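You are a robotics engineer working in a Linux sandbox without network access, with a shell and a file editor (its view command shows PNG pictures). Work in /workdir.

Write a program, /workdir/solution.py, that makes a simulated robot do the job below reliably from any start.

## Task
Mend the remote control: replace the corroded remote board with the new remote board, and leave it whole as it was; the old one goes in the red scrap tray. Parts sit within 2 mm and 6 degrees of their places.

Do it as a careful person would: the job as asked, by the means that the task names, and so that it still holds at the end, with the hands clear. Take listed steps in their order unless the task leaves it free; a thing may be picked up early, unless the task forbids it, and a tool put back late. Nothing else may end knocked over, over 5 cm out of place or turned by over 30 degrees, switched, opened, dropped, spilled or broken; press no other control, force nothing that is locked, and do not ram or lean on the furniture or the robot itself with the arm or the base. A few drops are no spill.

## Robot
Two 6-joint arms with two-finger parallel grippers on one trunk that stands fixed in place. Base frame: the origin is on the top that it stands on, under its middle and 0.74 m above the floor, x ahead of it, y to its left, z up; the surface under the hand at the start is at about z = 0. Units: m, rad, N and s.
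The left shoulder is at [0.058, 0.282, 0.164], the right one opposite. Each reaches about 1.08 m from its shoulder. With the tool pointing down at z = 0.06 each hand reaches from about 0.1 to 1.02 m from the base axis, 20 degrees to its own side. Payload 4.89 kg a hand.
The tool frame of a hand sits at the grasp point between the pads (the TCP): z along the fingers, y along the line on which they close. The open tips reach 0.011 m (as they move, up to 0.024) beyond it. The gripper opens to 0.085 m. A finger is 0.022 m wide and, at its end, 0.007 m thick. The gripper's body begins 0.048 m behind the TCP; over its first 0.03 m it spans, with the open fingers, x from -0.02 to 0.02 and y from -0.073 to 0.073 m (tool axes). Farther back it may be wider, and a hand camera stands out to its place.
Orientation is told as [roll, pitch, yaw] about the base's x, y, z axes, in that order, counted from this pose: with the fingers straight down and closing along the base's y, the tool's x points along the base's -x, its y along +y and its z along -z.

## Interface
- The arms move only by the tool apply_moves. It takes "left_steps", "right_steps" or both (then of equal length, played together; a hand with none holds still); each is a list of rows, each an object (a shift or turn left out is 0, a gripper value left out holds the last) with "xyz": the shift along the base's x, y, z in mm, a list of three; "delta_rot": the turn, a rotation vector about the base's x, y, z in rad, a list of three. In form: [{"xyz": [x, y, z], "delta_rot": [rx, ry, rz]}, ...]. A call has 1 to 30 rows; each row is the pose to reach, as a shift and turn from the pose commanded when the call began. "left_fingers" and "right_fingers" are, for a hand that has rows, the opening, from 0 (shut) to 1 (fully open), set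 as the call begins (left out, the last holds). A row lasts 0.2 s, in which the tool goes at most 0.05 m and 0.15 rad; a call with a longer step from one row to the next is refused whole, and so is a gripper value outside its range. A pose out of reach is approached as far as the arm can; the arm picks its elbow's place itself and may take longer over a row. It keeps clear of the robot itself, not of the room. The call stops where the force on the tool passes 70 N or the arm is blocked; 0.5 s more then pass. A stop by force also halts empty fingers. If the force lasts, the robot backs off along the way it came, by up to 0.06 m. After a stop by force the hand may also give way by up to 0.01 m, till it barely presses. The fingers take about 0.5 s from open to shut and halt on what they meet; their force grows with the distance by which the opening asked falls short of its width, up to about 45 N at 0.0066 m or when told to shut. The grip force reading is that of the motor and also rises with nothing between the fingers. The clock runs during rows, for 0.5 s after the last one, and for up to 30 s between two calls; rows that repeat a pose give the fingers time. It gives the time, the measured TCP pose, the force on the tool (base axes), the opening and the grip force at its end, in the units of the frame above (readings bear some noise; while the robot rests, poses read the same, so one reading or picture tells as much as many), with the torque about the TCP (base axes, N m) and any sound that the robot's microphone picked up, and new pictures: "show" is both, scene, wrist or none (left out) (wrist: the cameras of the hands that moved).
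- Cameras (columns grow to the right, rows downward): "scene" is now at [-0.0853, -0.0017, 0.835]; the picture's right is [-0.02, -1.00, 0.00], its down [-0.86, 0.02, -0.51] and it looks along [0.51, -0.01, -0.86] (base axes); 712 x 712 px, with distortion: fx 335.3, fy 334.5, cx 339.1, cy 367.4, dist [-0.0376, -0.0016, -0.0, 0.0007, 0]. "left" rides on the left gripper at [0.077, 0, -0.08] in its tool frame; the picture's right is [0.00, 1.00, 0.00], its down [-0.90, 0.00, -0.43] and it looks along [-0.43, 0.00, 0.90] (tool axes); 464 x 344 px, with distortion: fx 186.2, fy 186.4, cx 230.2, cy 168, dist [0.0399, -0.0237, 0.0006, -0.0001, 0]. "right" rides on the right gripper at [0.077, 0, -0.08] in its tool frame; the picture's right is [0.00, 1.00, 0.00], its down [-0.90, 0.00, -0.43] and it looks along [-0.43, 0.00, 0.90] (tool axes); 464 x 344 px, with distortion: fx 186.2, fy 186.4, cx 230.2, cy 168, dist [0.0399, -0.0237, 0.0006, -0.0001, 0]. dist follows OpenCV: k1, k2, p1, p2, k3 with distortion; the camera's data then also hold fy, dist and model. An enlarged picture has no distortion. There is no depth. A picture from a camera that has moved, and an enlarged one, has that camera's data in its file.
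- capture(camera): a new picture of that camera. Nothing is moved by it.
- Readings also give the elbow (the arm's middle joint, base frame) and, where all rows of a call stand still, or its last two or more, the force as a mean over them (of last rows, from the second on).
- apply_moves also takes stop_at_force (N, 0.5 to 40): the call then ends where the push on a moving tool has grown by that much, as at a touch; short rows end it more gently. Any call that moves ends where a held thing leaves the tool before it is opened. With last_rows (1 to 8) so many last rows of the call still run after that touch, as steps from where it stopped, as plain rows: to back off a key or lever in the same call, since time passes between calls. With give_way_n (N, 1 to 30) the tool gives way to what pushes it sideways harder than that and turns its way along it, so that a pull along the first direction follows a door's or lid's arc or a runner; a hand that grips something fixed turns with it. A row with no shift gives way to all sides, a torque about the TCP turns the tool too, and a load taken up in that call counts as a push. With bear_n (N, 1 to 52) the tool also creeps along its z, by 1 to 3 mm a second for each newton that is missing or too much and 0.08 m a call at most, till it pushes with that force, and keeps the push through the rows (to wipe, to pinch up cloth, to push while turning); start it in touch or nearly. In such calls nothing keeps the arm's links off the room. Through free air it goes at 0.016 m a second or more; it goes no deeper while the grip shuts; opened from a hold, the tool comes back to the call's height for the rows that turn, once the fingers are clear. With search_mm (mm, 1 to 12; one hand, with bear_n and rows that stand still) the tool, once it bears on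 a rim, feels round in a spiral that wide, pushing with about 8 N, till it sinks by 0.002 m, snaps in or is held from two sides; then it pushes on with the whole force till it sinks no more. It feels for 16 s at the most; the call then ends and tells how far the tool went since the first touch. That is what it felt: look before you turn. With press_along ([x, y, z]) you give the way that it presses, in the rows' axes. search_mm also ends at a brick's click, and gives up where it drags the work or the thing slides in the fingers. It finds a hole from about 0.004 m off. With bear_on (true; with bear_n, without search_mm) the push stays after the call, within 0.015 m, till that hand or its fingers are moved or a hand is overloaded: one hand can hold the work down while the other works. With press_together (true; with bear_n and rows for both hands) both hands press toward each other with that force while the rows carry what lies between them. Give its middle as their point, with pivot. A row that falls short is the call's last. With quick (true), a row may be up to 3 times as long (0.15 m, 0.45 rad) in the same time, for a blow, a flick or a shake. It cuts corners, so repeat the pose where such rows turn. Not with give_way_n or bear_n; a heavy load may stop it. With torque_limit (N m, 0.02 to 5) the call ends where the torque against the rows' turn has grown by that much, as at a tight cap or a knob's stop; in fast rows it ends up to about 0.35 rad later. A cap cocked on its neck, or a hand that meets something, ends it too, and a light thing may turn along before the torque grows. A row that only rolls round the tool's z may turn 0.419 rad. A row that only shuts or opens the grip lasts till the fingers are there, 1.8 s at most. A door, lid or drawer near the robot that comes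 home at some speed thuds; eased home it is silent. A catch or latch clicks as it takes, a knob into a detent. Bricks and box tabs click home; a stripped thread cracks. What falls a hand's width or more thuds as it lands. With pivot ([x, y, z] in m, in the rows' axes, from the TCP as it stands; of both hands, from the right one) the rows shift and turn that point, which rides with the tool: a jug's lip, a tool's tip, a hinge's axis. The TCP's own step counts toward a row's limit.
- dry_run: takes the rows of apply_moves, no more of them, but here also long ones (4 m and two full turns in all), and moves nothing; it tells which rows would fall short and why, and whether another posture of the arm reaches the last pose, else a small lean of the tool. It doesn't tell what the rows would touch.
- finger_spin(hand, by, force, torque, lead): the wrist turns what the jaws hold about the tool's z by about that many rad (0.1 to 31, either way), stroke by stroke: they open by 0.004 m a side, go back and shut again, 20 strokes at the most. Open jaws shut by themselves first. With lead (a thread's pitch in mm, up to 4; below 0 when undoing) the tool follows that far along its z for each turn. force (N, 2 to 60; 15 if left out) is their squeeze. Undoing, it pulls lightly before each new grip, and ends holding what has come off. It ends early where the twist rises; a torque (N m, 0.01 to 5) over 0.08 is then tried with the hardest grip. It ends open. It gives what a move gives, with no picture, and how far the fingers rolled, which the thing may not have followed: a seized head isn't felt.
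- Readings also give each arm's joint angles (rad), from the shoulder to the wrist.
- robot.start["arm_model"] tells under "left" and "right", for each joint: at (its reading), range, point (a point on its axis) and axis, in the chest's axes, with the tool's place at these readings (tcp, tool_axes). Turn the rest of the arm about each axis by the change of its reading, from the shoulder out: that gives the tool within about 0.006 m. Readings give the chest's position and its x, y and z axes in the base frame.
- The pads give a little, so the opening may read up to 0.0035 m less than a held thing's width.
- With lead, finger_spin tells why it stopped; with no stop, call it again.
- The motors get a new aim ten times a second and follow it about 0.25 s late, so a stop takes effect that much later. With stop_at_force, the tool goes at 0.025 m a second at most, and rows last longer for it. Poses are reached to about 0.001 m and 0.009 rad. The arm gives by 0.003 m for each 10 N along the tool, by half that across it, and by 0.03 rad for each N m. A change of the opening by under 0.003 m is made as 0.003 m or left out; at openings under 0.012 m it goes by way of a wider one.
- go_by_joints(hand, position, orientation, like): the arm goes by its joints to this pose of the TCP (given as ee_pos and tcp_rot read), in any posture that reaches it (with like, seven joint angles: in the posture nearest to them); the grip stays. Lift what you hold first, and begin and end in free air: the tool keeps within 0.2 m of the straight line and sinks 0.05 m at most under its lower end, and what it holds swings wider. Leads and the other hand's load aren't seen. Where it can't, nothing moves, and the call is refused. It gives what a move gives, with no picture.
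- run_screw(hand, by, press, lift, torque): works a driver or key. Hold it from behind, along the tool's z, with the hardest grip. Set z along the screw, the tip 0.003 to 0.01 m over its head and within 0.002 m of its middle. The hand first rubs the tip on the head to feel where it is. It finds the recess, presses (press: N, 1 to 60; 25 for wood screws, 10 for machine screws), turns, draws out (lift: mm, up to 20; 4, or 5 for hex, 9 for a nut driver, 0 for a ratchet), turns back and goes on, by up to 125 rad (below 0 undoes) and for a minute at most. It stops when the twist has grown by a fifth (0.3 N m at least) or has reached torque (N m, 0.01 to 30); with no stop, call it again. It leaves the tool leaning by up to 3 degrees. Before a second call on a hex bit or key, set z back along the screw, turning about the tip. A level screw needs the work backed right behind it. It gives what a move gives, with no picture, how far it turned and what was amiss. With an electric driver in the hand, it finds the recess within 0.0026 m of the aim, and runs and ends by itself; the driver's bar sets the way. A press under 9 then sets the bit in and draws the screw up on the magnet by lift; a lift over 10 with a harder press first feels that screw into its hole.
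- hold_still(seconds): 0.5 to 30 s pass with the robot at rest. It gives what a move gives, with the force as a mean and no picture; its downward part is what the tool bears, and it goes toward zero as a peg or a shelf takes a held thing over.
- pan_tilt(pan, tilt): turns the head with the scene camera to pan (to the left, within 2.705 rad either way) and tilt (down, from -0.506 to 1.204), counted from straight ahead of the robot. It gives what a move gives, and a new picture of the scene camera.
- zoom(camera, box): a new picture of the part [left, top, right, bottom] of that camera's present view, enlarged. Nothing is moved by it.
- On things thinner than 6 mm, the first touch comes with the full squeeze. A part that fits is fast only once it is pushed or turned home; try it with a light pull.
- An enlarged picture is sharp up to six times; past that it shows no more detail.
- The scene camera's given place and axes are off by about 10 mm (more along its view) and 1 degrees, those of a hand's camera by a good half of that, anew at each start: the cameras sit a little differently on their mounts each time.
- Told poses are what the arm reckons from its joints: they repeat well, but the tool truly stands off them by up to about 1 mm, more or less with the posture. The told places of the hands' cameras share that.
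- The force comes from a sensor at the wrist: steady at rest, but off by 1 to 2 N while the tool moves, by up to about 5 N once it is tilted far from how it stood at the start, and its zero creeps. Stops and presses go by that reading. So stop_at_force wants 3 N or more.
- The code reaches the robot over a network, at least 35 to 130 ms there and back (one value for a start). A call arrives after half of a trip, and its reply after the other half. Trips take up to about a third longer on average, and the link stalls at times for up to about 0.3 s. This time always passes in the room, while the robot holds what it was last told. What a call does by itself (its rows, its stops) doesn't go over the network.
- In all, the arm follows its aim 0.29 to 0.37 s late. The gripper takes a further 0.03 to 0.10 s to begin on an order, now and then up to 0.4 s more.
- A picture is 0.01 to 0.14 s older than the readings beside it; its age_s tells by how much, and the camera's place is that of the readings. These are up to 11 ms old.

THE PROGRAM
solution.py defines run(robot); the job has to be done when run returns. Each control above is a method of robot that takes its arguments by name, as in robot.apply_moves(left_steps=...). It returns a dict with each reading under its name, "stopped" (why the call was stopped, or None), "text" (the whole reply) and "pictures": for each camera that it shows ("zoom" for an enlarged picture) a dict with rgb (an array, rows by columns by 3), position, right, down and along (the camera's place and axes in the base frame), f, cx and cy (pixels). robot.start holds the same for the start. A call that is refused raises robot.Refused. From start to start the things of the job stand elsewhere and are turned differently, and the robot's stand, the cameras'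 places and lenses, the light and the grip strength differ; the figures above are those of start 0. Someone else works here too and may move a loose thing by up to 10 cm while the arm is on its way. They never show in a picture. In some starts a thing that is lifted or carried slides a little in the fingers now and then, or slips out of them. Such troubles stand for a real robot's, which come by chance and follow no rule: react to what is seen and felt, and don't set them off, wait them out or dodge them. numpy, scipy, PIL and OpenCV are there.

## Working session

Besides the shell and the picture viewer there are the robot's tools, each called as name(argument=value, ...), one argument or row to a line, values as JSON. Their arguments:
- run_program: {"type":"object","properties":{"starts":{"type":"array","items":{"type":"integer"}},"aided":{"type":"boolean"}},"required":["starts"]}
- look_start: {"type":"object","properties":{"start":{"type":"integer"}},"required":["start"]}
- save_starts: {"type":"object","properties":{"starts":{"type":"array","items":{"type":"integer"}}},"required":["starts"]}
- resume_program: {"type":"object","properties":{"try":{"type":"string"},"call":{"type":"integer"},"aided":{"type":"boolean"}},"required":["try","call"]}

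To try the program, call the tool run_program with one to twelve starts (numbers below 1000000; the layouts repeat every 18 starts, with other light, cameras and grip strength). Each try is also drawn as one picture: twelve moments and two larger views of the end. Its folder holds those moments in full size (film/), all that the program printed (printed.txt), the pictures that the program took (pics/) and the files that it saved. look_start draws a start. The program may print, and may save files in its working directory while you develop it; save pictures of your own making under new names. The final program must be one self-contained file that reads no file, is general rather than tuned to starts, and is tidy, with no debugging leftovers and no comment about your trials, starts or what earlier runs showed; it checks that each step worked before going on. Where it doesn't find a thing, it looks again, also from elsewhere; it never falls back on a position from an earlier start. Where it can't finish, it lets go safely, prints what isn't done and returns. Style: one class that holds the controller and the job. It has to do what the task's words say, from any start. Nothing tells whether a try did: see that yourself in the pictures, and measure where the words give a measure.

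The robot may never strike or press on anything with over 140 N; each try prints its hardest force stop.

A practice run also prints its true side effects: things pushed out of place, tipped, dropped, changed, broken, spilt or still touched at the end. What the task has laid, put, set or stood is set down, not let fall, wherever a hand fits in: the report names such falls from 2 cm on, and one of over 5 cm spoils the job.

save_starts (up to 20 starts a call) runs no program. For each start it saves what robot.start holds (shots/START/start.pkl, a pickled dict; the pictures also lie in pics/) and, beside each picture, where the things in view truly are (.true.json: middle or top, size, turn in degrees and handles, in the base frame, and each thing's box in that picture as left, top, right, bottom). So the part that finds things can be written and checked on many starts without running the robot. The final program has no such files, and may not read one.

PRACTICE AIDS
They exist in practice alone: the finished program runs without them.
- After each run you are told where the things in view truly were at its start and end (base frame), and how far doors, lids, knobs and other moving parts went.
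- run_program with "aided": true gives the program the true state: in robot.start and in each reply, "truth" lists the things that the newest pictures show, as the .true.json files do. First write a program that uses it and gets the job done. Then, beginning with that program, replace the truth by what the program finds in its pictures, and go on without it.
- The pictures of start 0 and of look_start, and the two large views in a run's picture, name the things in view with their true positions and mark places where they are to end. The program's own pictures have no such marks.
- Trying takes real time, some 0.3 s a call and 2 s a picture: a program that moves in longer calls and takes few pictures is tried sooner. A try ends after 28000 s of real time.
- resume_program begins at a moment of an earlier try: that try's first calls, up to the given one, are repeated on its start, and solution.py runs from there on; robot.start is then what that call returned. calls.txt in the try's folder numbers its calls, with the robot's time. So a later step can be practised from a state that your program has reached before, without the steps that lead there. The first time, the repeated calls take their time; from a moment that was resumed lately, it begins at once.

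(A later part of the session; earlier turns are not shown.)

```bash
cd /workdir; sed -n 420,1000p dev/main.py
```

```text
            if self.reply["stopped"]:
                break
        stop, tool = self.reply["stopped"] or "", self.tool(hand)
        error = self.vector(inv(goal) @ tool)
        if "row's line" in stop and norm(shift) > MM:
            part = (tool - start)[:3, 3] @ shift / (shift @ shift)
            self.aims[hand] = self.pose(start[:3, 3] + part * shift, part * turn)
            self.aims[hand][:3, :3] = self.aims[hand][:3, :3] @ start[:3, :3]
        elif stop or norm(error[:3]) > 1.5 * MM:
            self.aims[hand] = tool
        else:
            self.aims[hand] = self.nudged(goal, error * (0.3 if norm(shift) > 0.02 else 0))
        return stop

    def met_on_way(self, hand, goal, speed, **options):
        """Move, watching over the load; tells whether the hand was stopped by something in its way."""
        for _ in range(4):
            stop = self.command(hand, goal, speed, **options)
            if self.held and hand == self.hand:
                self.check_grip()
            if "left the tool" not in stop:
                break
        return bool(stop)

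    def move(self, hand, goal, speed=0.18, **options):
        if self.met_on_way(hand, goal, speed, **options):
            raise InterruptedError(self.reply["stopped"])

    def stay(self, hand, rows=1, **options):
        self.command(hand, self.aims[hand], 1, rows - 1, **options)

    @staticmethod
    def fingers(hand, opening):
        return {f"{hand}_fingers": min(opening / FULL_OPENING, 1)}

    def set_fingers(self, hand, opening):
        for _ in range(3):
            self.stay(hand, 4, **self.fingers(hand, opening))
            if not self.reply["stopped"]:
                break
        return self.opening(hand)

    def feel(self, goal, speed=0.004):
        """Creep toward a pose; tells whether something was touched on the way."""
        return self.met_on_way(self.hand, goal, speed, stop_at_force=4)

    def approach(self, hand, goal):
        """Go slowly to a pose close to things, then ease out what the joints' dead band leaves."""
        self.move(hand, goal, 0.015, stop_at_force=7)
        for _ in range(4):
            error = (self.tool(hand) - goal)[:3, 3]
            if np.abs(error).max() < 0.45 * MM:
                break
            self.aims[hand] = self.pose(0.5 * error) @ self.aims[hand]
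            self.move(hand, goal)

    def lowest_point(self, tool):
        points = [self.apply(tool, (0, 0, self.tip_reach(0)))]
        if self.held:
            points += list(self.apply(tool @ self.in_hand, self.corners(self.held)))
        return min(point[2] for point in points)

    def clear(self, tool):
        """The tool pose, raised if need be till the fingers and their load pass over everything."""
        height = self.floor + (CARRY_HEIGHT if self.held else LOOK_HEIGHT) - 3 * MM
        return self.raised(tool, max(0, height - self.lowest_point(tool)))

    def rise(self):
        for _ in range(3):
            aim = self.aims[self.hand]
            if self.clear(aim)[2, 3] - self.tool(self.hand)[2, 3] < 2 * MM:
                break
            self.met_on_way(self.hand, self.clear(aim), 0.04)

    def travel(self, goal, opening=None):
        self.rise()
        above = self.clear(goal)
        speed = 0.05 if self.held == "keypad" else 0.18
        self.move(self.hand, above, speed, **(self.fingers(self.hand, opening) if opening else {}))
        if above[2, 3] > goal[2, 3] + MM:
            self.move(self.hand, goal, 0.025, stop_at_force=7)

    def carry(self, place):
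        self.travel(self.tool_for(place))

    def park(self, hand):
        """Take a hand up and out to its own side, clear of the work and of the head's view."""
        goal = self.pose((0.5, 0.42 if hand == "left" else -0.45, 0.34)) @ FINGERS_DOWN
        aim = self.aims[hand]
        if aim[2, 3] < 0.32:
            self.move(hand, self.raised(aim, min(0.34 - aim[2, 3], 0.15)))
        self.move(hand, goal)

    # ------------------------------------------------------------------ looking

    def calibrate(self):
        """Work out how the camera sits on the hand from views of the new board, then feel the height."""
        self.mount, self.calibrated = np.eye(4), False
        self.locate("new board")
        board, sights = self.level(self.places["new board"]), []
        for x, y, z, turn in ((30, 0, 45, 0), (20, 45, 65, 0.5), (-5, 35, 45, 1.5), (30, -50, 50, 0)):
            place = board @ self.pose(np.array([x, y * self.side(), z]) * MM, (0, 0, turn * self.side()))
            self.travel(self.tool_at(place, FULL_OPENING))
            view = self.look()
            if not self.track("new board", view):
                raise InterruptedError("the new board is no longer where it was")
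            sights.append((view, self.match(self.shapes["new board"], self.places["new board"], view, 2)))

        def mount(x):
            along_tool = inv(view.told)[:3, :3] @ view.tool[:3, :3]
            return self.pose(along_tool @ (x[0], x[1], 0), x[2:5])

        def misfit(x):
            return np.concatenate([
                self.misfit(found, self.nudged(board, x[5:]), seen, seen.told @ mount(x))
                for seen, found in sights])

        best = least_squares(misfit, np.zeros(11), loss="soft_l1", f_scale=0.3, x_scale=0.001)
        if np.percentile(np.abs(best.fun), 80) > 0.6:
            raise InterruptedError("the views of the new board disagree")
        self.mount, self.calibrated = mount(best.x), True
        self.places["new board"] = self.nudged(board, best.x[5:])
        self.measure_height()
        self.settle_survey()

    def measure_height(self):
        self.locate("remote", LOOSE)
        seen = self.places["remote"][2, 3]
        top = self.touch_face_plate(self.level(self.places["remote"]))
        self.rise()
        self.floor = top - SEAT["face plate"] - SIZE["face plate"][2]
        view = self.look()
        self.mount = inv(view.told) @ self.raised(view.pose, self.floor - seen)
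        for name in ("remote", "new board"):
            self.places[name] = self.raised(self.places[name], self.floor - seen)
        if not self.refine("remote", self.remounted(view), LOOSE):
            raise InterruptedError("the remote is no longer where it was")

    def remounted(self, view):
        view.pose = view.told @ self.mount
        return view

    def settle_survey(self):
        """The head's camera is off by a centimetre or so: move what it found by its error at the remote."""
        shift = (self.places["remote"] - self.first_sight)[:2, 3]
        for name, place in self.places.items():
            if name not in ("remote", "new board"):
                place[2, 3] = self.floor
                if norm(shift) < 0.04:
                    place[:2, 3] += shift

    def look(self):
        """A picture from the working hand; a held part's pose in the hand is measured anew in it."""
        self.stay(self.hand, show="wrist")
        view = self.view_of(self.reply["pictures"][self.hand], self.mount)
        view.tool, opening = self.tool(self.hand), self.opening(self.hand)
        half, tip = opening / 2, self.tip_reach(opening)
        for side in (np.array([1, 1, 1]), np.array([1, -1, 1])):
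            view.boxes += [(view.tool, side * low, side * high) for low, high in (
                ((-0.012, half - 0.001, tip - 0.04), (0.012, half + 0.009, tip + 0.001)),
                ((-0.014, half, tip - 0.06), (0.014, half + 0.027, tip - 0.024)),
                ((-0.02, 0.7 * half, -0.075), (0.02, 0.073, tip - 0.04)))]
        view.boxes.append((view.tool, (-0.038, -0.04, -0.075), (0.02, 0.04, -0.048)))
        if self.held:
            view.shows_hold = self.measure_hold(view)
            corner = SIZE[self.held] * (0.5, 0.5, 1) + (MM, MM, 0)
            view.boxes.append((self.held_pose(), corner * (-1, -1, 0), corner))
        return view

    def measure_hold(self, view):
        """Measure the held part's pose in the hand; tells whether its edges stood out well enough."""
        self.check_grip()
        shape, guess = self.shapes[self.held], self.held_pose()
        freedom = LOOSE
        if self.held == "keypad":
            freedom, squash = PINCHED, min(1, self.opening(self.hand) / SIZE["keypad"][1])
            shape = SimpleNamespace(**{**vars(shape), "points": shape.points * (1, squash, 1)})
        for pitch in (0, 0.1, -0.1, 0.2, -0.2, 0.35, -0.35):
            tipped = guess @ self.pose(turn=(0, pitch, 0))
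            for place, quality in self.find(shape, tipped, view, (0.025, 0.002), [0], freedom)[:1]:
                if quality > 0.55 and abs(self.apply(inv(view.tool), place[:3, 3])[1]) < 2 * MM:
                    self.in_hand = inv(view.tool) @ place
                    return True
        return False

    def locate(self, name, freedom=None):
        """Find a thing with the hand's camera; if it has gone, search for it first. Gives the view."""
        for attempt in range(5):
            place = self.level(self.places[name])
            place[2, 3] = self.floor
            if self.held:
                toward = np.sign(self.apply(inv(place), self.places["job board"][:3, 3])[1]) or 1
                beside = (SIZE[self.kind(name)][1] / 2 + 0.042) * toward * (-1) ** attempt
                self.carry(place @ self.pose((0.008, beside, CARRY_HEIGHT)))
            else:
                height = LOOK_HEIGHT + 0.02 * (attempt + (not self.calibrated))
                self.travel(self.tool_at(place @ self.pose((0.02, 0, height)), FULL_OPENING), FULL_OPENING)
            view = self.look()
            if self.track(name, view, freedom):
                return view
            if not self.search(name, view, self.places[name]) and attempt >= bool(self.held):
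                self.search_from_above(name)
        raise RuntimeError(f"cannot find the {name}")

    def heading(self):
        return self.pose(turn=(0, 0, -self.side() * 1.2))

    def search_from_above(self, name):
        if self.held:
            aside = self.level(self.places["body" if name == "scrap tray" else "scrap tray"])
            self.carry(self.raised(aside, CARRY_HEIGHT))
        else:
            self.park(self.hand)
        if not any(self.search(name, view) for view in self.overviews()):
            raise RuntimeError(f"cannot find the {name}")

    def overviews(self):
        """Enlarged pictures of the work zone from the head, turned a little further for each."""
        x0, x1, y0, y1 = WORK_ZONE
        for pan in (0.0, 0.25, -0.25):
            self.reply = self.robot.pan_tilt(pan=pan, tilt=1.1)
            whole = self.view_of(self.reply["pictures"]["scene"])
            pixels = self.project(whole, np.array([(x, y, 0) for x in (x0, x1) for y in (y0, y1)]))
            box = np.clip(np.r_[pixels.min(0), pixels.max(0)], 0, min(whole.image.shape[:2]))
            yield self.view_of(self.robot.zoom(camera="scene", box=box.astype(int).tolist())["pictures"]["zoom"])

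    def heights(self, name):
        """The heights at which a thing may lie."""
        levels = (0, SIZE["rest"][2], SEAT["new board"], SIZE["body"][2]) if name in GRIP else (0,)
        return [self.floor + level for level in levels]

    def search(self, name, view, near=None):
        """Look for a thing in any position, around a place or in the whole work zone."""
        x0, x1, y0, y1 = WORK_ZONE
        middle, span = ((x0 + x1) / 2, (y0 + y1) / 2), ((x1 - x0) / 2, (y1 - y0) / 2)
        if near is not None:
            middle, span = near[:2, 3], (0.13, 0.13)
        kind = self.kind(name)
        cell = 5 * MM if kind == "job board" else 2 * MM
        half = np.pi if kind == "remote" else np.pi / 2
        turns = np.arange(-half, half, 4 * cell / SIZE[kind][0]) + self.yaw(self.places.get(name, np.eye(4)))
        heights = self.heights(name) if near is not None else [np.mean(self.heights(name))]
        found = [hit for z in heights
                 for hit in self.find(self.shapes[kind], self.pose((*middle, z)), view, span, turns, LOOSE, cell, 6)]
        return self.accept(name, found, 0.55)

    def find_rests(self, view):
        board = self.places["job board"]
        found = self.find(self.shapes["rest"], board, view, SIZE["job board"][:2] / 2, [0], LOOSE, 1.5 * MM, 8)
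        rests = []
        for place, quality in found:
            if quality > 0.7 and all(norm((place - other)[:2, 3]) > 0.04 for other in rests):
                rests.append(place)
        self.places.update({f"rest {index}": place for index, place in enumerate(rests)})

    def track(self, name, view, freedom=None):
        """Find a thing within a few centimetres of where it is thought to be."""
        if freedom is None:
            freedom = LOOSE if name in GRIP else STANDING
        guess = self.level(self.places[name])
        own = [guess[2, 3]] if name in GRIP or freedom is LOOSE else [self.floor]
        for z in own + self.heights(name):
            guess[2, 3] = z
            found = self.find(self.shapes[self.kind(name)], guess, view, (0.03, 0.03),
                              np.arange(-3, 4) * 0.025, freedom)
            if self.accept(name, found, 0.6):
                return True
        return False

    def refine(self, name, view, freedom):
        """Measure a thing afresh that should not have moved; fails if it has."""
        known = self.places[name]
        found = self.find(self.shapes[name], known, view, (0.018, 0.004), [0], freedom)
        return bool(found) and norm((found[0][0] - known)[:3, 3]) < 3 * MM and self.accept(name, found, 0.45)

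    def accept(self, name, found, needed):
        place, quality = max(found, key=lambda hit: hit[1], default=(None, 0))
        if quality < needed:
            return False
        self.places[name] = place if name in ("remote", "body", "keypad") else self.facing(place, self.heading())
        return True

    # ------------------------------------------------------------------ fitting edges to pictures

    @staticmethod
    def view_of(picture, mount=np.eye(4)):
        told = np.eye(4)
        axes = np.column_stack([picture["right"], picture["down"], picture["along"]])
        told[:3, :3], told[:3, 3] = Rotation.from_matrix(axes).as_matrix(), picture["position"]
        return SimpleNamespace(
            told=told, pose=told @ mount, boxes=[], dist=picture.get("dist", np.zeros(5)),
            focal=np.array([picture["f"], picture.get("fy", picture["f"])]),
            centre=np.array([picture["cx"], picture["cy"]]),
            image=cv2.GaussianBlur(picture["rgb"].astype(np.float32), (0, 0), 0.7))

    @staticmethod
    def project(view, points, camera=None):
        camera = view.pose if camera is None else camera
        local = (points - camera[:3, 3]) @ camera[:3, :3]
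        x, y = (local[..., i] / np.maximum(local[..., 2], MM) for i in (0, 1))
        k1, k2, p1, p2, k3 = view.dist
        r2 = np.minimum(x * x + y * y, 3.0)
        gain = 1 + r2 * (k1 + r2 * (k2 + r2 * k3))
        bent = np.stack([x * gain + 2 * p1 * x * y + p2 * (r2 + 2 * x * x),
                         y * gain + 2 * p2 * x * y + p1 * (r2 + 2 * y * y)], -1)
        return bent * view.focal + view.centre

    @staticmethod
    def sample(image, pixels):
        return cv2.remap(image, pixels.astype(np.float32), None, cv2.INTER_LINEAR,
                         borderMode=cv2.BORDER_REPLICATE)

    def visible(self, view, points, pixels):
        """Which points lie in the picture and behind neither the gripper nor its load."""
        seen = ((pixels > 3) & (pixels < np.array(view.image.shape[1::-1]) - 4)).all(-1)
        for frame, low, high in view.boxes:
            eye = self.apply(inv(frame), view.pose[:3, 3])
            ray = self.apply(inv(frame), points) - eye + 1e-9
            a, b = (low - eye) / ray, (high - eye) / ray
            enter, leave = np.minimum(a, b).max(-1), np.maximum(a, b).min(-1)
            seen &= (enter > leave) | (enter > 1) | (leave < 0)
        return seen

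    def silhouette(self, shape, place, view):
        """Of the levels of each edge sample, the one that lies outermost as the camera sees it."""
        eye = self.apply(inv(place), view.pose[:3, 3])
        outward = np.cross(np.cross((0, 0, 1), shape.normals), shape.points[:, 0] - eye)
        outward *= np.sign((outward * shape.normals).sum(1))[:, None]
        level = np.einsum("nkj,nj->nk", shape.points, outward).argmax(1)
        return shape.points[np.arange(len(level)), level]

    def match(self, shape, place, view, reach):
        """For each edge sample, the likeliest edge in the picture within so many pixels across it."""
        points = self.silhouette(shape, place, view)
        pixels, along, out = (self.project(view, self.apply(place, points + 1e-4 * step))
                              for step in (0, np.cross((0, 0, 1), shape.normals), shape.normals))
        along = (along - pixels) / (norm(along - pixels, axis=1, keepdims=True) + 1e-12)
        across = along[:, ::-1] * (1, -1)
        across *= np.sign((across * (out - pixels)).sum(1))[:, None]
        steps = np.arange(-reach - 1.5, reach + 1.6, 0.5)
        line = pixels[:, None] + across[:, None] * steps[:, None]
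        colours = np.mean([self.sample(view.image, line + k * along[:, None]) for k in (-1, 0, 1)], 0)
        profile = np.einsum("nsj,nj->ns", colours, shape.cues)
        slope = profile[:, 4:] - profile[:, :-4]
        before, here, after, steps = slope[:, :-2], slope[:, 1:-1], slope[:, 2:], steps[3:-3]
        contrast = here / (colours[:, 3:-3].max(2) + 12)
        merit = np.minimum(contrast, 0.6) * np.exp(-0.5 * (steps / (0.8 * reach)) ** 2)
        merit *= (here >= before) & (here > after) & (contrast > 0.07)
        best = np.arange(len(points)), merit.argmax(1)
        offset = steps[best[1]] + 0.25 * ((before - after) / np.minimum(before - 2 * here + after, -1e-6))[best]
        seen = self.visible(view, self.apply(place, points), pixels)
        hit = seen & (merit[best] > 0)
        close = np.abs(offset) < np.clip(((out - pixels) * across).sum(1) * 11, 1.5, 2.4)
        return SimpleNamespace(
            points=points[hit], across=across[hit], pixels=(pixels + across * offset[:, None])[hit],
            weights=np.minimum(contrast[best] / 0.25, 1)[hit], seen=seen, close=hit & close)

    def misfit(self, found, place, view, camera=None):
        pixels = self.project(view, self.apply(place, found.points), camera)
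        return ((pixels - found.pixels) * found.across).sum(1)

    def fit(self, shape, guess, view, freedom):
        """Pull a model on to the picture's edges. Gives its pose and the share of edges that agree."""
        place = guess
        for reach in (6, 4, 3, 2, 2, 2):
            found = self.match(shape, place, view, reach)
            for _ in range(3):
                error = self.misfit(found, place, view)
                slopes = np.array([(self.misfit(found, self.nudged(place, step), view) - error) / 1e-5
                                   for step in np.eye(6) * 1e-5])
                weighted = slopes * found.weights / (1 + (4 * error / reach) ** 2) ** 2
                strayed = self.vector(inv(guess) @ place)
                place = self.nudged(place, -np.linalg.solve(
                    weighted @ slopes.T + np.diag(freedom ** -2), weighted @ error + strayed / freedom ** 2))
        found = self.match(shape, place, view, 2.5)
        shares = [found.close[group].sum() / max(found.seen[group].sum(), 0.25 * group.sum()) for group in shape.groups]
        return place, 0.5 * (min(shares) + np.mean(shares))

    def find(self, shape, around, view, span, turns, freedom, cell=MM, count=3):
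        """Slide and turn a model in the plane of a pose, and fit it where it agrees best."""
        height = shape.points[:, 0, 2].mean()
        margin = int(norm(shape.points[..., :2], axis=-1).max() / cell * 1.25) + 2
        nx, ny = (int(half / cell) for half in span)
        x, y = np.meshgrid(*(np.arange(-n - margin, n + margin + 1) * cell for n in (nx, ny)))
        plane = self.apply(around, np.dstack([x, y, np.full_like(x, height)]))
        pixels = self.project(view, plane)
        flat = cv2.GaussianBlur(self.sample(view.image, pixels), (0, 0), 0.8)
        slopes = np.array(np.gradient(flat, axis=(1, 0))) / (flat.max(2, keepdims=True) + 12)
        slopes *= self.visible(view, plane, pixels)[..., None]
        fields = {}
        for cue in map(tuple, np.unique(shape.cues, axis=0)):
            slope = slopes @ np.float32(cue)
            fields[cue] = slope / np.sqrt((slope ** 2).sum(0) + 0.04 ** 2)
        eye = self.apply(inv(around), view.pose[:3, 3])
        some = np.linspace(0, len(shape.cues) - 1, min(len(shape.cues), 130)).astype(int)
        best = np.full((2 * ny + 1, 2 * nx + 1), -np.inf, np.float32)
        best_turn = np.zeros_like(best)
        for turn in turns:
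            turned = self.pose(turn=(0, 0, turn))
            rays = self.apply(turned, self.silhouette(shape, around @ turned, view)[some]) - eye
            cells = (eye + rays * (height - eye[2]) / rays[:, 2:])[:, :2] / cell + margin
            cells = np.clip(np.round(cells).astype(int), 0, 2 * margin)
            normals = np.float32(self.apply(turned, shape.normals[some]))
            score = np.zeros_like(best)
            for (i, j), normal, cue in zip(cells, normals, shape.cues[some]):
                window = fields[tuple(cue)][:, j:j + 2 * ny + 1, i:i + 2 * nx + 1]
                score += normal[0] * window[0] + normal[1] * window[1]
            best_turn[score > best] = turn
            best = np.maximum(best, score)
        peaks = np.argwhere(best >= cv2.dilate(best, np.ones((7, 7))))
        peaks = peaks[np.argsort(-best[tuple(peaks.T)])][:count]
        guesses = [around @ self.pose(((i - nx) * cell, (j - ny) * cell, 0), (0, 0, best_turn[j, i]))
                   for j, i in peaks]
        return sorted((self.fit(shape, guess, view, freedom) for guess in guesses), key=lambda hit: -hit[1])

    # ------------------------------------------------------------------ models of the things (mm)

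    @staticmethod
    def contour(cue, size, levels, counts, radius=0.0, centre=(0, 0), outer=True):
        """Edge samples round a rounded rectangle, at levels given as (height, inset).

        counts tells how many lie on each end, on each side and on each corner.
        """
        half = np.array(size) / 2 - radius
        samples = []
        for quarter in range(4):
            angle = quarter * np.pi / 2
            normal = np.array([np.cos(angle), np.sin(angle)])
            out, along = normal * half, normal[::-1] * (-1, 1) * half
            count = counts[quarter % 2]
            samples += [(out + along * ((2 * k + 1) / count - 1), normal) for k in range(count)]
            arc = [angle + (k + 0.5) / counts[2] * np.pi / 2 for k in range(counts[2])]
            samples += [(out + along, np.array([np.cos(a), np.sin(a)])) for a in arc]
        return [([(*(centre + point + normal * (radius - inset)), z) for z, inset in (levels * 4)[:4]],
                 (*normal, 0), CUES[cue], outer) for point, normal in samples]

    def build_shapes(self):
        contour = self.contour
        grid = [(14.5 * i, 12.5 * j) for i in range(-3, 4) for j in (-1, 0, 1)]

        def pattern(cue, size, z):
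            return [s for centre in grid for s in contour(cue, size, [(z, 0)], (2, 2, 0), 0, centre, False)]

        def pin_holes(z):
            return [s for x in (-57.5, 57.5)
                    for s in contour("hole", (3.6, 3.6), [(z, 0)], (0, 0, 2), 1.8, (x, 0))]

        def keys(low, top):
            colours = {"red": grid[2], "green": grid[-3], "yellow": grid[-2], "blue": grid[-1]}
            return [s for cue, centre in colours.items() for s in contour(
                cue, (6.7, 6.4), [(top - 2, 0), (low, 0), (top, 2)], (2, 2, 0), 1.5, centre, False)]

        def rim(z):
            return contour("pale", (142.8, 50), [(z + 11.9, 0), (z + 9, 0)], (12, 40, 3), 5.6)

        def board(name, pads):
            return contour(name, (130, 38), [(1.6, 0)], (12, 36, 0), 2) + pattern(pads, (8.15, 7.45), 1.7)

        shell = contour("black", (184.6, 50), [(13, 0), (1.2, 0), (0, 1.2)], (16, 55, 3), 6.3, (20, 0))
        cover = contour("black", (39.3, 50), [(22.5, 0), (25.6, 1.3), (27, 4.5), (1.2, 0)], (10, 8, 2), 6.3, (92.6, 0))
        shell = [s for s in shell if s[0][0][0] < 60]
        cover = [s for s in cover if s[0][0][0] > 82]
        shapes = {
            "job board": contour("blue", (600, 240), [(0, 0)], (20, 45, 0), 12),
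            "scrap tray": contour("red", (170, 85), [(17.5, 0), (0, 2)], (14, 28, 3), 8),
            "rest": contour("black", (100, 20), [(7, 0), (8, 1), (1, 0)], (8, 24, 0), 1.5),
            "body": shell + cover,
            "remote": rim(13) + cover + keys(24.9, 30),
            "face plate": rim(0) + pattern("hole", (8.7, 8), 11.9),
            "keypad": contour("pale", (130, 38.1), [(2, 0), (0, 0)], (12, 36, 0), 1.5) + pin_holes(2) + keys(2, 10),
            "old board": board("old board", "pad on brown"),
            "new board": board("new board", "pad on green")}
        for name, samples in shapes.items():
            points, normals, cues, outer = map(np.array, zip(*samples))
            ends = np.abs(normals[:, 0]) > 0.3
            groups = [group for group in (outer & ends, outer & ~ends, ~outer) if group.any()]
            shapes[name] = SimpleNamespace(points=points * MM, normals=normals, cues=cues, groups=groups)
        return shapes

    # ------------------------------------------------------------------ geometry

    @staticmethod
    def kind(name):
        return "rest" if name.startswith("rest") else name

    @staticmethod
    def pose(shift=(0, 0, 0), turn=(0, 0, 0)):
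        matrix = np.eye(4)
        matrix[:3, :3], matrix[:3, 3] = Rotation.from_rotvec(turn).as_matrix(), shift
        return matrix

    @staticmethod
    def vector(place):
        return np.r_[place[:3, 3], Rotation.from_matrix(place[:3, :3]).as_rotvec()]

    @staticmethod
    def apply(place, points):
        return np.asarray(points) @ place[:3, :3].T + place[:3, 3]

    def nudged(self, place, step):
        return place @ self.pose(step[:3], step[3:])

    def raised(self, place, height):
        return self.pose((0, 0, height)) @ place

    @staticmethod
    def yaw(place):
        return np.arctan2(place[1, 0], place[0, 0])

    def level(self, place):
        return self.pose(place[:3, 3], (0, 0, self.yaw(place)))

    def facing(self, place, other):
        """A symmetric thing's pose, turned half round if it then points more nearly like another."""
        return place if place[:3, 0] @ other[:3, 0] >= 0 else place @ self.pose(turn=(0, 0, np.pi))

    @staticmethod
    def corners(name):
        return np.array([SIZE[name] * (x, y, 0) for x in (-0.5, 0.5) for y in (-0.5, 0.5)])

    @staticmethod
    def grid(length, width):
        return np.array([(x * length, y * width, 0) for x in np.linspace(-0.5, 0.5, 15)
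                         for y in np.linspace(-0.5, 0.5, 7)])

    def footprint(self, name):
        return self.apply(self.places[name], self.grid(*SIZE[name][:2]))

    def relief(self, points, without):
        """The height of what is known to lie under each point, one thing left out."""
        top = np.full(len(points), self.floor)
        for name in set(self.places) - {without, "job board"}:
            place, outside = self.places[name], self.distance_to(name, points)
            local = self.apply(inv(place), points)
            local[:, 2] = SIZE[self.kind(name)][2]
            if name == "scrap tray":
                local[outside < -6 * MM, 2] = TRAY_FLOOR
            if name == "body":
                local[local[:, 0] < SIZE["face plate"][0] / 2, 2] = SEAT["face plate"]
            top = np.maximum(top, np.where(outside < 0, self.apply(place, local)[:, 2], 0))
        return top

    def distance_to(self, name, points):
        """How far points lie outside a thing's outline, seen from above; below 0 inside it."""
        middle = (BODY_MIDDLE if name in ("remote", "body") else 0, 0)
        local = self.apply(inv(self.level(self.places[name])), points)[:, :2] - middle
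        return (np.abs(local) - SIZE[self.kind(name)][:2] / 2).max(1)


def run(robot):
    RemoteMender(robot).mend()
```

```bash
cd /workdir; cat dev/dbg.py; cat dev/lg.sh dev/f.sh dev/replay.py dev/t2.py dev/mk.py dev/g1.py; ls runs | tail -30
```

```text
# ======================= debug wrapper =======================
np.set_printoptions(suppress=True, linewidth=200)
import builtins
LOG = open("log.txt", "w", buffering=1)


def print(*a):
    builtins.print(*a, file=LOG)
    if str(a[0]).startswith(("Trying", "Stopped", "The remote is", "The hands")):
        builtins.print(str(a[0])[:110])


TN = {"remote": "remote body", "body": "remote body", "face plate": "face plate", "keypad": "rubber keypad",
      "old board": "corroded remote board", "new board": "new remote board", "scrap tray": "scrap tray", "job board": "job board"}


class Spy:
    def __init__(self, robot):
        self._r = robot
        self.start = robot.start
        self.Refused = robot.Refused
        self.n = 0
        self.truth = {t["name"]: t for t in robot.start.get("truth", [])}
        self.tt = {k: 0 for k in self.truth}

    def __getattr__(self, name):
        f = getattr(self._r, name)

        def call(**kw):
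            rep = f(**kw)
            self.n += 1
            for t in rep.get("truth", None) or []:
                self.truth[t["name"]] = t
                self.tt[t["name"]] = self.n
            if kw.get("show"):
                self.last_shown, self.shown_n = rep, self.n
            extra = [l for l in rep["text"].split("\n") if l.startswith("heard") or l.startswith("stopped")]
            if name == "apply_moves":
                h = "left" if "left_steps" in kw else "right"
                opts = {k: (round(float(v), 3) if isinstance(v, float) else v) for k, v in kw.items() if "steps" not in k}
                print(f"  #{self.n} {rep['time_s']:.0f}s {h[0]} n{len(kw[h + '_steps'])} {rep[h + '_ee_pos']} {rep[h + '_tcp_rot']} F{rep[h + '_force']} w{rep[h + '_gripper_width']} g{rep[h + '_grip_force']} {opts or ''} {[e[:70] for e in extra] or ''}")
            else:
                print(f"  #{self.n} {name} {extra or ''}")
            return rep
        return call


class Dbg(RemoteMender):
    def err(self, name, place):
        t = self.robot.truth.get(TN.get(name, ""))
        v = self.vector(place)
        txt = f"{name} at {np.round(v[:3] * 1000, 1)} yaw {np.degrees(np.arctan2(place[1, 0], place[0, 0])):.1f} tilt {np.degrees(np.arccos(min(1, place[2, 2]))):.1f}"
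        if t and "centre" in t:
            c = self.apply(place, (BODY_MIDDLE if name in ("remote", "body") else 0, 0, 0))
            e = (c[:2] - t["centre"][:2]) * 1000
            dy = (np.degrees(np.arctan2(place[1, 0], place[0, 0])) - t["yaw"] + 45) % 90 - 45
            txt += f" | ERR xy {np.round(e, 1)} z {(c[2] - t['foot_top_z'][0]) * 1000:.1f} yaw {dy:.1f} (tilt {t['tilt']}, age {self.robot.n - self.robot.tt[t['name']]})"
        return txt

    def accept(self, name, found, needed):
        ok = super().accept(name, found, needed)
        if not needed:
            return ok
        qs = [round(float(q), 2) for _, q in found][:4]
        print(" ACCEPT" if ok else " REJECT", qs, self.err(name, self.places[name] if ok else max(found, key=lambda h: h[1])[0]) if found else name)
        return ok

    def measure_hold(self, view):
        name = self.held
        ok = super().measure_hold(view)
        print(" HOLD" if ok else " NOHOLD", np.round(self.vector(self.in_hand @ FINGERS_DOWN) * 1000, 1), self.err(name, self.held_pose()))
        return ok

    def look(self, *a, **k):
        import pickle, copy
        state = copy.deepcopy({k: getattr(self, k) for k in ("places", "held", "in_hand", "mount", "floor", "hand", "aims", "calibrated")})
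        try:
            return super().look(*a, **k)
        finally:
            rep = self.robot.last_shown
            pickle.dump((state, rep, dict(self.robot.truth)), open(f"look{self.robot.shown_n:03d}.pkl", "wb"))

    def persist(self, what, step):
        print("=====", what)
        super().persist(what, step)
        if what.startswith("calib"):
            print(" MOUNT", np.round(self.vector(self.mount) * 1000, 1), "floor", round(self.floor * 1000, 2))
            for n, p in self.places.items():
                print("   ", self.err(n, p))


def run(robot):
    Dbg(Spy(robot)).mend()
#!/bin/bash
# condensed log: lg.sh RUN START [width]
d=/workdir/runs/$(printf %03d $1)_start$2; f=$d/log.txt; [ -f $f ] || f=$d/printed.txt
awk '/^  #/{n=$1; if ($0 ~ /heard|stopped/ && $0 !~ /stop_at_force.: 4/) print substr($0,1,230); next}{print n, $0}' $f | sed -e 's/ at \[[^]]*\] yaw [-0-9.]*//' -e 's/, age [0-9]*//' -e 's/  */ /g' -e 's/stopped in row//' -e 's/ (left hand): the force on the tool changed.*//' | cut -c1-${3:-170}
#!/bin/bash
# f.sh RUN START A B [width]
awk -v a=$3 -v b=$4 '/^  #/{n=substr($1,2)+0} n>=a&&n<=b' /workdir/runs/$(printf %03d $1)_start$2/log.txt | sed -e 's/ at \[\([^]]*\)\]/ \1/' -e 's/  */ /g' -e 's/ (left hand)//' -e "s/'//g" -e 's/stop_at_force/saf/' -e 's/, age [0-9]*//' -e 's/the force on the tool changed.*/F/' -e 's/stopped in row/row/' -e 's/; the comm.*//' -e 's/, / /g'| cut -c1-${5:-170}
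import sys,pickle,glob,copy; sys.path.insert(0,'/workdir/dev')
from main import *
np.set_printoptions(suppress=True, linewidth=200)
TN = {"remote": "remote body", "body": "remote body", "face plate": "face plate", "keypad": "rubber keypad",
      "old board": "corroded remote board", "new board": "new remote board", "scrap tray": "scrap tray", "job board": "job board"}
class Fake:
    def __init__(s,rep): s.start=rep
    def apply_moves(s,**k): return s.start
def path(run,n): return glob.glob(f'/workdir/runs/{run[0]:03d}_start{run[1]}/look{n:03d}.pkl')[0]
def load(run,n=None):
    state,rep,truth=pickle.load(open(path(run,n) if n is not None else run,'rb'))
    m=RemoteMender(Fake(rep))
    for k,v in state.items(): setattr(m,k,v)
    v=m.look(); m.truth=truth
    return m,v
def err(m,name,place):
    t=m.truth.get(TN.get(name,''))
    if not t: return np.round(place[:3,3]*1000,1)
    c=m.apply(place,(BODY_MIDDLE if name in('remote','body') else 0,0,0))
    return np.round(np.r_[(c[:2]-t['centre'][:2])*1000,(c[2]-t['foot_top_z'][0])*1000,(np.degrees(np.arctan2(place[1,0],place[0,0]))-t['yaw']+45)%90-45],1)
def overlay(m,v,items,S=2,gamma=0.7,crop=None):
    im=cv2.resize(np.clip(255*(v.image/255)**gamma,0,255).astype(np.uint8),None,fx=S,fy=S,interpolation=cv2.INTER_CUBIC)
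    for name,place in items:
        sh=m.shapes[m.kind(name)]
        f=m.match(sh,place,v,2); px=m.project(v,m.apply(place,m.silhouette(sh,place,v)))
        for p,se,cl in zip(px,f.seen,f.close):
            cv2.circle(im,tuple(np.round((p+0.5)*S-0.5).astype(int)),1,(0,255,0) if cl else (255,0,0) if se else (255,255,0),-1)
    if crop: im=im[crop[1]*S:crop[3]*S,crop[0]*S:crop[2]*S]
    return im
def save(ims,cols=3,out='/workdir/pics/s.png'):
    h=max(i.shape[0] for i in ims); w=max(i.shape[1] for i in ims)
    W=np.zeros((h*((len(ims)+cols-1)//cols),w*min(cols,len(ims)),3),np.uint8)
    for k,i in enumerate(ims): W[k//cols*h:k//cols*h+i.shape[0],k%cols*w:k%cols*w+i.shape[1]]=i
    cv2.imwrite(out,W[...,::-1])
from replay import *
ims=[]
for run,n in (((26,15),203),((26,15),224),((26,1),212),((26,1),269),((26,10),[int(f[-7:-4]) for f in sorted(glob.glob('/workdir/runs/026_start10/look*.pkl'))][-1]),((26,11),[int(f[-7:-4]) for f in sorted(glob.glob('/workdir/runs/026_start11/look*.pkl'))][-2])):
    m,v=load(run,n)
    ims.append(overlay(m,v,[],S=2,crop=(90,20,380,310)))
save(ims,3)
"""mk.py RUN START N body.py : solution.py = main + dbg + state of look N + def go(m) from body.py"""
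import sys,pickle,base64
run,start,n,body=sys.argv[1:5]
state,_,_=pickle.load(open(f'/workdir/runs/{int(run):03d}_start{start}/look{int(n):03d}.pkl','rb'))
s=open('/workdir/dev/main.py').read()+open('/workdir/dev/dbg.py').read()+open(body).read()
s+=f'''
def run(robot):
    import pickle,base64
    m=Dbg(Spy(robot))
    for k,v in pickle.loads(base64.b64decode({base64.b64encode(pickle.dumps(state))!r})).items(): setattr(m,k,v)
    m.closed=False
    go(m)
'''
open('/workdir/solution.py','w').write(s)

def go(m):
    def tz(): return m.robot.truth["rubber keypad"]["foot_top_z"][0]*1000
    for rep in range(4):
      for sq,tips in ((0.030,0.2),(0.027,0.2),(0.033,0.2),(0.024,0.2),(0.030,0.7)):
        m.locate("keypad"); place=m.level(m.places["keypad"]); z=place[2,3]
        place[2,3]=m.floor+(0.020 if z>0.02 else 0)
        if abs(z-place[2,3])>0.003: print("RES lost"); return
        m.travel(m.tool_at(m.raised(place,0.012),0.038),0.045)
        m.approach('left',m.tool_at(m.raised(place,tips*MM),0.038))
        g=m.aims['left']
        out=[]
        def rec(): out.append((round(m.opening('left')*1000,1),m.reply['left_grip_force']))
        z0=m.tool('left')[2,3]
        m.stay('left',4,**m.fingers('left',sq)); rec()
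        z1=m.tool('left')[2,3]; fz=m.reply['left_force'][2]
        m.command('left',m.raised(g,0.018),0.04); rec()
        for k in range(2):
            m.command('left',m.raised(g,0.018)@m.pose((0,-0.1,0),(0,0,0.2)),0.18); rec()
            m.command('left',m.raised(g,0.018),0.18); rec()
        m.stay('left',show='wrist')
        print("RES",sq,tips,round(z0*1000,1),round(z1*1000,1),fz,out,np.round(tz(),1))
        m.approach('left',m.raised(g,0.005)); m.feel(m.raised(g,-0.001))
        m.set_fingers('left',0.045); m.rise()
015_start1
016_start1
017_start0
017_start1
017_start2
017_start5
018_start1
019_start1
020_start1
021_start1
022_start0
022_start3
022_start4
022_start6
022_start7
022_start9
023_start7
024_start9
025_start9
026_start1
026_start10
026_start11
026_start12
026_start13
026_start14
026_start15
026_start16
026_start3
026_start7
027_start10
```

```bash
cd /workdir; cp dev/main.py dev/main_v1.py; dev/lg.sh 26 16 150; sed -n 1,60p runs/026_start16/printed.txt | cut -c1-200
```

```text
 ===== find the parts
#5 ACCEPT [0.87, 0.48, 0.28, 0.25] job board tilt 1.1 | ERR xy [-16.2 13.1] z 20.8 yaw 0.7 (tilt 0)
#5 ACCEPT [0.96, 0.21, 0.19, 0.18] remote tilt 1.6 | ERR xy [-15.3 12.7] z 13.5 yaw -0.3 (tilt 0)
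#5 ACCEPT [1.0, 0.47, 0.3, 0.3] new board tilt 1.4 | ERR xy [-14.2 12.4] z 8.9 yaw 0.4 (tilt 0)
#5 ACCEPT [0.83, 0.38, 0.26, 0.24] scrap tray tilt 0.5 | ERR xy [-10.7 17.3] z 6.9 yaw 0.4 (tilt 0)
#5 ===== calibrate the hand's camera
#7 ACCEPT [1.0, 0.3, 0.29] new board tilt 0.6 | ERR xy [-0.3 -4.2] z -1.4 yaw 0.1 (tilt 0)
#10 ACCEPT [1.0, 0.3, 0.29] new board tilt 0.7 | ERR xy [-0.1 -4. ] z -1.4 yaw 0.2 (tilt 0)
#13 ACCEPT [0.88, 0.27, 0.26] new board tilt 0.4 | ERR xy [ 1.1 -3.4] z -1.0 yaw 0.3 (tilt 0)
#16 ACCEPT [1.0, 0.3, 0.29] new board tilt 0.4 | ERR xy [ 2.5 -0.8] z -0.8 yaw 0.0 (tilt 0)
#20 ACCEPT [1.0, 0.31, 0.29] new board tilt 0.8 | ERR xy [-0.1 -3.9] z -1.1 yaw 0.0 (tilt 0)
#24 ACCEPT [1.0, 1.0, 0.17] remote tilt 0.2 | ERR xy [-0.7 -0.5] z -0.1 yaw 0.0 (tilt 0)
#31 ACCEPT [0.96, 0.26, 0.25] remote tilt 0.2 | ERR xy [-0.9 -0.6] z -0.5 yaw 0.0 (tilt 0)
#31 MOUNT [-0.6 -3. -0.9 -1.1 2. -1.1] floor 6.45
#31 job board tilt 1.1 | ERR xy [-1.9 -0.3] z 6.4 yaw 0.7 (tilt 0)
#31 remote tilt 0.2 | ERR xy [-0.9 -0.6] z -0.5 yaw 0.0 (tilt 0)
#31 new board tilt 0.5 | ERR xy [-0.4 -0.9] z -1.3 yaw 0.3 (tilt 0)
#31 scrap tray tilt 0.5 | ERR xy [3.6 3.9] z -0.6 yaw 0.4 (tilt 0)
#31 rest 0 tilt 1.2
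#31 rest 1 tilt 1.2
#31 rest 2 tilt 1.2
#31 ===== take the face plate off
#34 ACCEPT [1.0, 0.23, 0.19] remote tilt 0.0 | ERR xy [-0.4 -0.9] z -0.7 yaw -0.0 (tilt 0)
#39 ACCEPT [0.98, 0.24, 0.15] remote tilt 0.1 | ERR xy [-0.5 -0.7] z -0.8 yaw 0.0 (tilt 0)
 #46 79s l n5 [0.3035, 0.1316, 0.0498] [0.002, 0.002, -1.084] F[0.5, 0.0, -0.4] w0.05 g26.7 ['heard: pop']
#52 HOLD [ 0.7 -0.3 25.1 2.2 -3.1 -1.9] face plate tilt 0.1 | ERR xy [-1.2 -0.7] z -0.8 yaw 0.0 (tilt 0)
#54 HOLD [ 0.8 0.2 27.8 -1.2 -3.8 1.5] face plate tilt 0.2 | ERR xy [-0.3 0.3] z -0.6 yaw -0.4 (tilt 0)
#54 ACCEPT [1.0, 0.0, 0.0] rest 0 tilt 0.0
#57 HOLD [ 0.5 0.2 27.9 -6. -1.8 2.3] face plate tilt 0.4 | ERR xy [-0.4 -0.5] z -1.4 yaw 0.1 (tilt 0)
#64 ACCEPT [1.0, 0.29, 0.29] face plate tilt 0.6 | ERR xy [-0.6 -0.3] z -1.2 yaw 0.0 (tilt 0)
#64 ===== take the keypad out
#68 ACCEPT [1.0, 0.24, 0.18] keypad tilt 0.3 | ERR xy [-0.4 -0.4] z -1.0 yaw -0.1 (tilt 0)
#77 ACCEPT [1.0, 0.39, 0.25] keypad tilt 0.4 | ERR xy [-0.7 -0.3] z -0.9 yaw -0.1 (tilt 0)
 #83 136s l n4 [0.3024, 0.1313, 0.0499] [-0.003, -0.002, -1.082] F[1.7, -0.1, 3.1] w0.0312 g3.2 {'left_fingers': 0.387} [' 3 (left hand): the held thi
#86 HOLD [-0.2 -0.3 23.3 -2.9 -1.4 15.4] keypad tilt 0.2 | ERR xy [-0.1 -1.1] z -0.5 yaw -0.9 (tilt 2)
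#88 NOHOLD [-0.2 -0.3 23.3 -2.9 -1.4 15.4] keypad tilt 0.2 | ERR xy [-0.2 -1. ] z 0.2 yaw -0.3 (tilt 2)
#88 ACCEPT [0.98, 0.34, 0.24] rest 1 tilt 0.0
#91 HOLD [-0.2 0.3 23.3 -2.8 -4.1 14.9] keypad tilt 0.2 | ERR xy [ 0.4 -0.5] z 0.4 yaw -0.8 (tilt 2)
#99 ACCEPT [0.96, 0.17, 0.16] keypad tilt 0.1 | ERR xy [-0.9 -0.6] z -0.4 yaw -0.2 (tilt 0)
#99 ===== put the old board in the scrap tray
#103 ACCEPT [0.85, 0.32, 0.29] old board tilt 0.4 | ERR xy [-0. -0.6] z -1.2 yaw 0.4 (tilt 0)
#112 ACCEPT [0.88, 0.28, 0.27] old board tilt 0.3 | ERR xy [-0. -0.7] z -1.1 yaw 0.3 (tilt 0)
#116 HOLD [-0.3 -0.6 22.1 3.8 -6. -4.1] old board tilt 0.2 | ERR xy [-0.9 -0.8] z -1.9 yaw 0.5 (tilt 0)
#118 HOLD [ 0.4 -1.1 22.2 0.7 -10. -2.5] old board tilt 0.4 | ERR xy [-0.3 -0.9] z -1.3 yaw 0.3 (tilt 0)
#118 ACCEPT [0.93, 0.32, 0.19] scrap tray tilt 0.0 | ERR xy [-0.1 -0.7] z -0.5 yaw 0.5 (tilt 0)
#121 HOLD [-0.1 -1.1 23. 3.1 1.6 -0.9] old board tilt 0.8 | ERR xy [ 0.2 -1.1] z -2.3 yaw 0.2 (tilt 1)
#128 ACCEPT [0.78, 0.58, 0.27] old board tilt 0.2 | ERR xy [-0.6 -0.8] z -1.3 yaw -0.3 (tilt 0)
#128 ===== fit the new board
#132 ACCEPT [1.0, 0.54, 0.49] body tilt 0.0 | ERR xy [-0.2 -1.1] z -0.6 yaw 0.2 (tilt 0)
#136 ACCEPT [1.0, 0.3, 0.29] new board tilt 0.6 | ERR xy [-0.6 -1.1] z -1.7 yaw 0.3 (tilt 0)
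#141 ACCEPT [1.0, 0.3, 0.29] new board tilt 0.5 | ERR xy [-0.8 -1. ] z -1.5 yaw 0.3 (tilt 0)
#146 HOLD [ 0.2 -0. 23.9 -3.9 -8.6 -0.8] new board tilt 0.5 | ERR xy [-0.8 -1. ] z -1.3 yaw 0.3 (tilt 0)
#148 HOLD [ 0.1 -0.4 24.1 -3. -6.8 -0. ] new board tilt 0.2 | ERR xy [-0.7 -0.6] z -1.2 yaw 0.1 (tilt 1)
#148 ACCEPT [1.0, 0.52, 0.44] body tilt 0.0 | ERR xy [-0. -1.2] z -0.7 yaw 0.2 (tilt 0)
#151 HOLD [ 0.2 -0.3 23.6 -2.1 -6.3 0.1] new board tilt 0.3 | ERR xy [-0.6 -1.1] z -0.4 yaw 0.1 (tilt 0)
#159 ACCEPT [0.96, 0.3, 0.28] new board tilt 0.1 | ERR xy [-0.3 -0.1] z -1.2 yaw 0.1 (tilt 0)
#159 ACCEPT [1.0, 0.29] body tilt 0.0 | ERR xy [-0.1 -1.1] z -0.8 yaw 0.2 (tilt 0)
#159 ===== fit the keypad
#163 ACCEPT [1.0, 0.36, 0.27] body tilt 0.0 | ERR xy [-0.4 -0.8] z -0.7 yaw 0.3 (tilt 0)
#167 ACCEPT [0.95, 0.2, 0.17] keypad tilt 0.6 | ERR xy [-1. -0.6] z -0.3 yaw -0.2 (tilt 0)
#175 ACCEPT [0.93, 0.25, 0.24] keypad tilt 0.7 | ERR xy [-1.1 -0.7] z -0.5 yaw -0.2 (tilt 0)
#179 HOLD [ 1. 0.2 22. -2. 10.7 1.2] keypad tilt 0.8 | ERR xy [-0.2 -0. ] z 2.0 yaw -0.3 (tilt 0)
#181 HOLD [ 1. -0.8 22. -2.1 19.1 -2.7] keypad tilt 0.2 | ERR xy [-1. -0.9] z 3.5 yaw 0.4 (tilt 1)
#181 ACCEPT [1.0, 0.84, 0.19] body tilt 0.0 | ERR xy [-0.2 -1.2] z -0.7 yaw 0.3 (tilt 0)
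#184 HOLD [ 1.2 -0.6 22. -2.2 22.5 -2.1] keypad tilt 0.1 | ERR xy [-0.3 -0.4] z 3.2 yaw 0.0 (tilt 2)
#197 ACCEPT [1.0, 0.22, 0.16] keypad tilt 0.3 | ERR xy [-0.3 -0.9] z -0.7 yaw 0.1 (tilt 0)
#197 ACCEPT [1.0, 0.28] body tilt 0.0 | ERR xy [-0. -1.] z -0.8 yaw 0.1 (tilt 0)
#197 ===== snap the face plate on
#201 ACCEPT [1.0, 0.31, 0.26] body tilt 0.0 | ERR xy [-0.2 -1.1] z -0.6 yaw 0.1 (tilt 0)
#205 ACCEPT [0.99, 0.29, 0.29] face plate tilt 0.4 | ERR xy [-0.7 -0.4] z -1.3 yaw 0.1 (tilt 0)
#211 ACCEPT [1.0, 0.29, 0.29] face plate tilt 0.1 | ERR xy [-0.8 -0.1] z -1.2 yaw 0.0 (tilt 0)
#215 HOLD [-0.2 0.3 24.7 1. -5.7 2.6] face plate tilt 0.1 | ERR xy [0.1 0.3] z 0.1 yaw 0.1 (tilt 0)
#217 HOLD [-0.3 -0.2 25.1 5.4 -3.7 1.6] face plate tilt 0.2 | ERR xy [-1.4 0.2] z -0.3 yaw -0.0 (tilt 0)
#217 ACCEPT [0.69, 0.16, 0.1] body tilt 0.0 | ERR xy [-0.1 -1. ] z -0.6 yaw 0.1 (tilt 0)
#220 HOLD [ 0.2 -0.4 25. 3.6 -4.7 1.8] face plate tilt 0.1 | ERR xy [-0.7 -0.5] z -0.5 yaw -0.0 (tilt 0)
#228 ACCEPT [1.0, 1.0, 0.2] remote tilt 0.0 | ERR xy [-1. -0.7] z -0.4 yaw 0.1 (tilt 0)
 #234 370s l n15 [0.3015, 0.1294, 0.0535] [0.0, -0.002, -1.082] F[-5.5, 1.2, 32.0] w0.0364 g9.1 {'bear_n': 32} ['heard: snap']
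 #236 372s l n5 [0.3006, 0.1299, 0.069] [0.0, -0.002, -1.082] F[1.2, 0.1, -0.3] w0.0376 g0.1 [' 3 (left hand): the held thing left the tool; the comma
#241 The remote is mended, and the old board is in the scrap tray.
The remote is mended, and the old board is in the scrap tray.
```

```bash
cd /workdir/dev; python3 t2.py; ls ../runs/026_start16 | head -80
```

```text
calls.txt
film
film.png
log.txt
look007.pkl
look010.pkl
look013.pkl
look016.pkl
look020.pkl
look024.pkl
look031.pkl
look034.pkl
look039.pkl
look052.pkl
look054.pkl
look057.pkl
look064.pkl
look068.pkl
look077.pkl
look086.pkl
look088.pkl
look091.pkl
look099.pkl
look103.pkl
look112.pkl
look116.pkl
look118.pkl
look121.pkl
look128.pkl
look132.pkl
look136.pkl
look141.pkl
look146.pkl
look148.pkl
look151.pkl
look159.pkl
look163.pkl
look167.pkl
look175.pkl
look179.pkl
look181.pkl
look184.pkl
look197.pkl
look201.pkl
look205.pkl
look211.pkl
look215.pkl
look217.pkl
look220.pkl
look228.pkl
pics
printed.txt
solution.py
```

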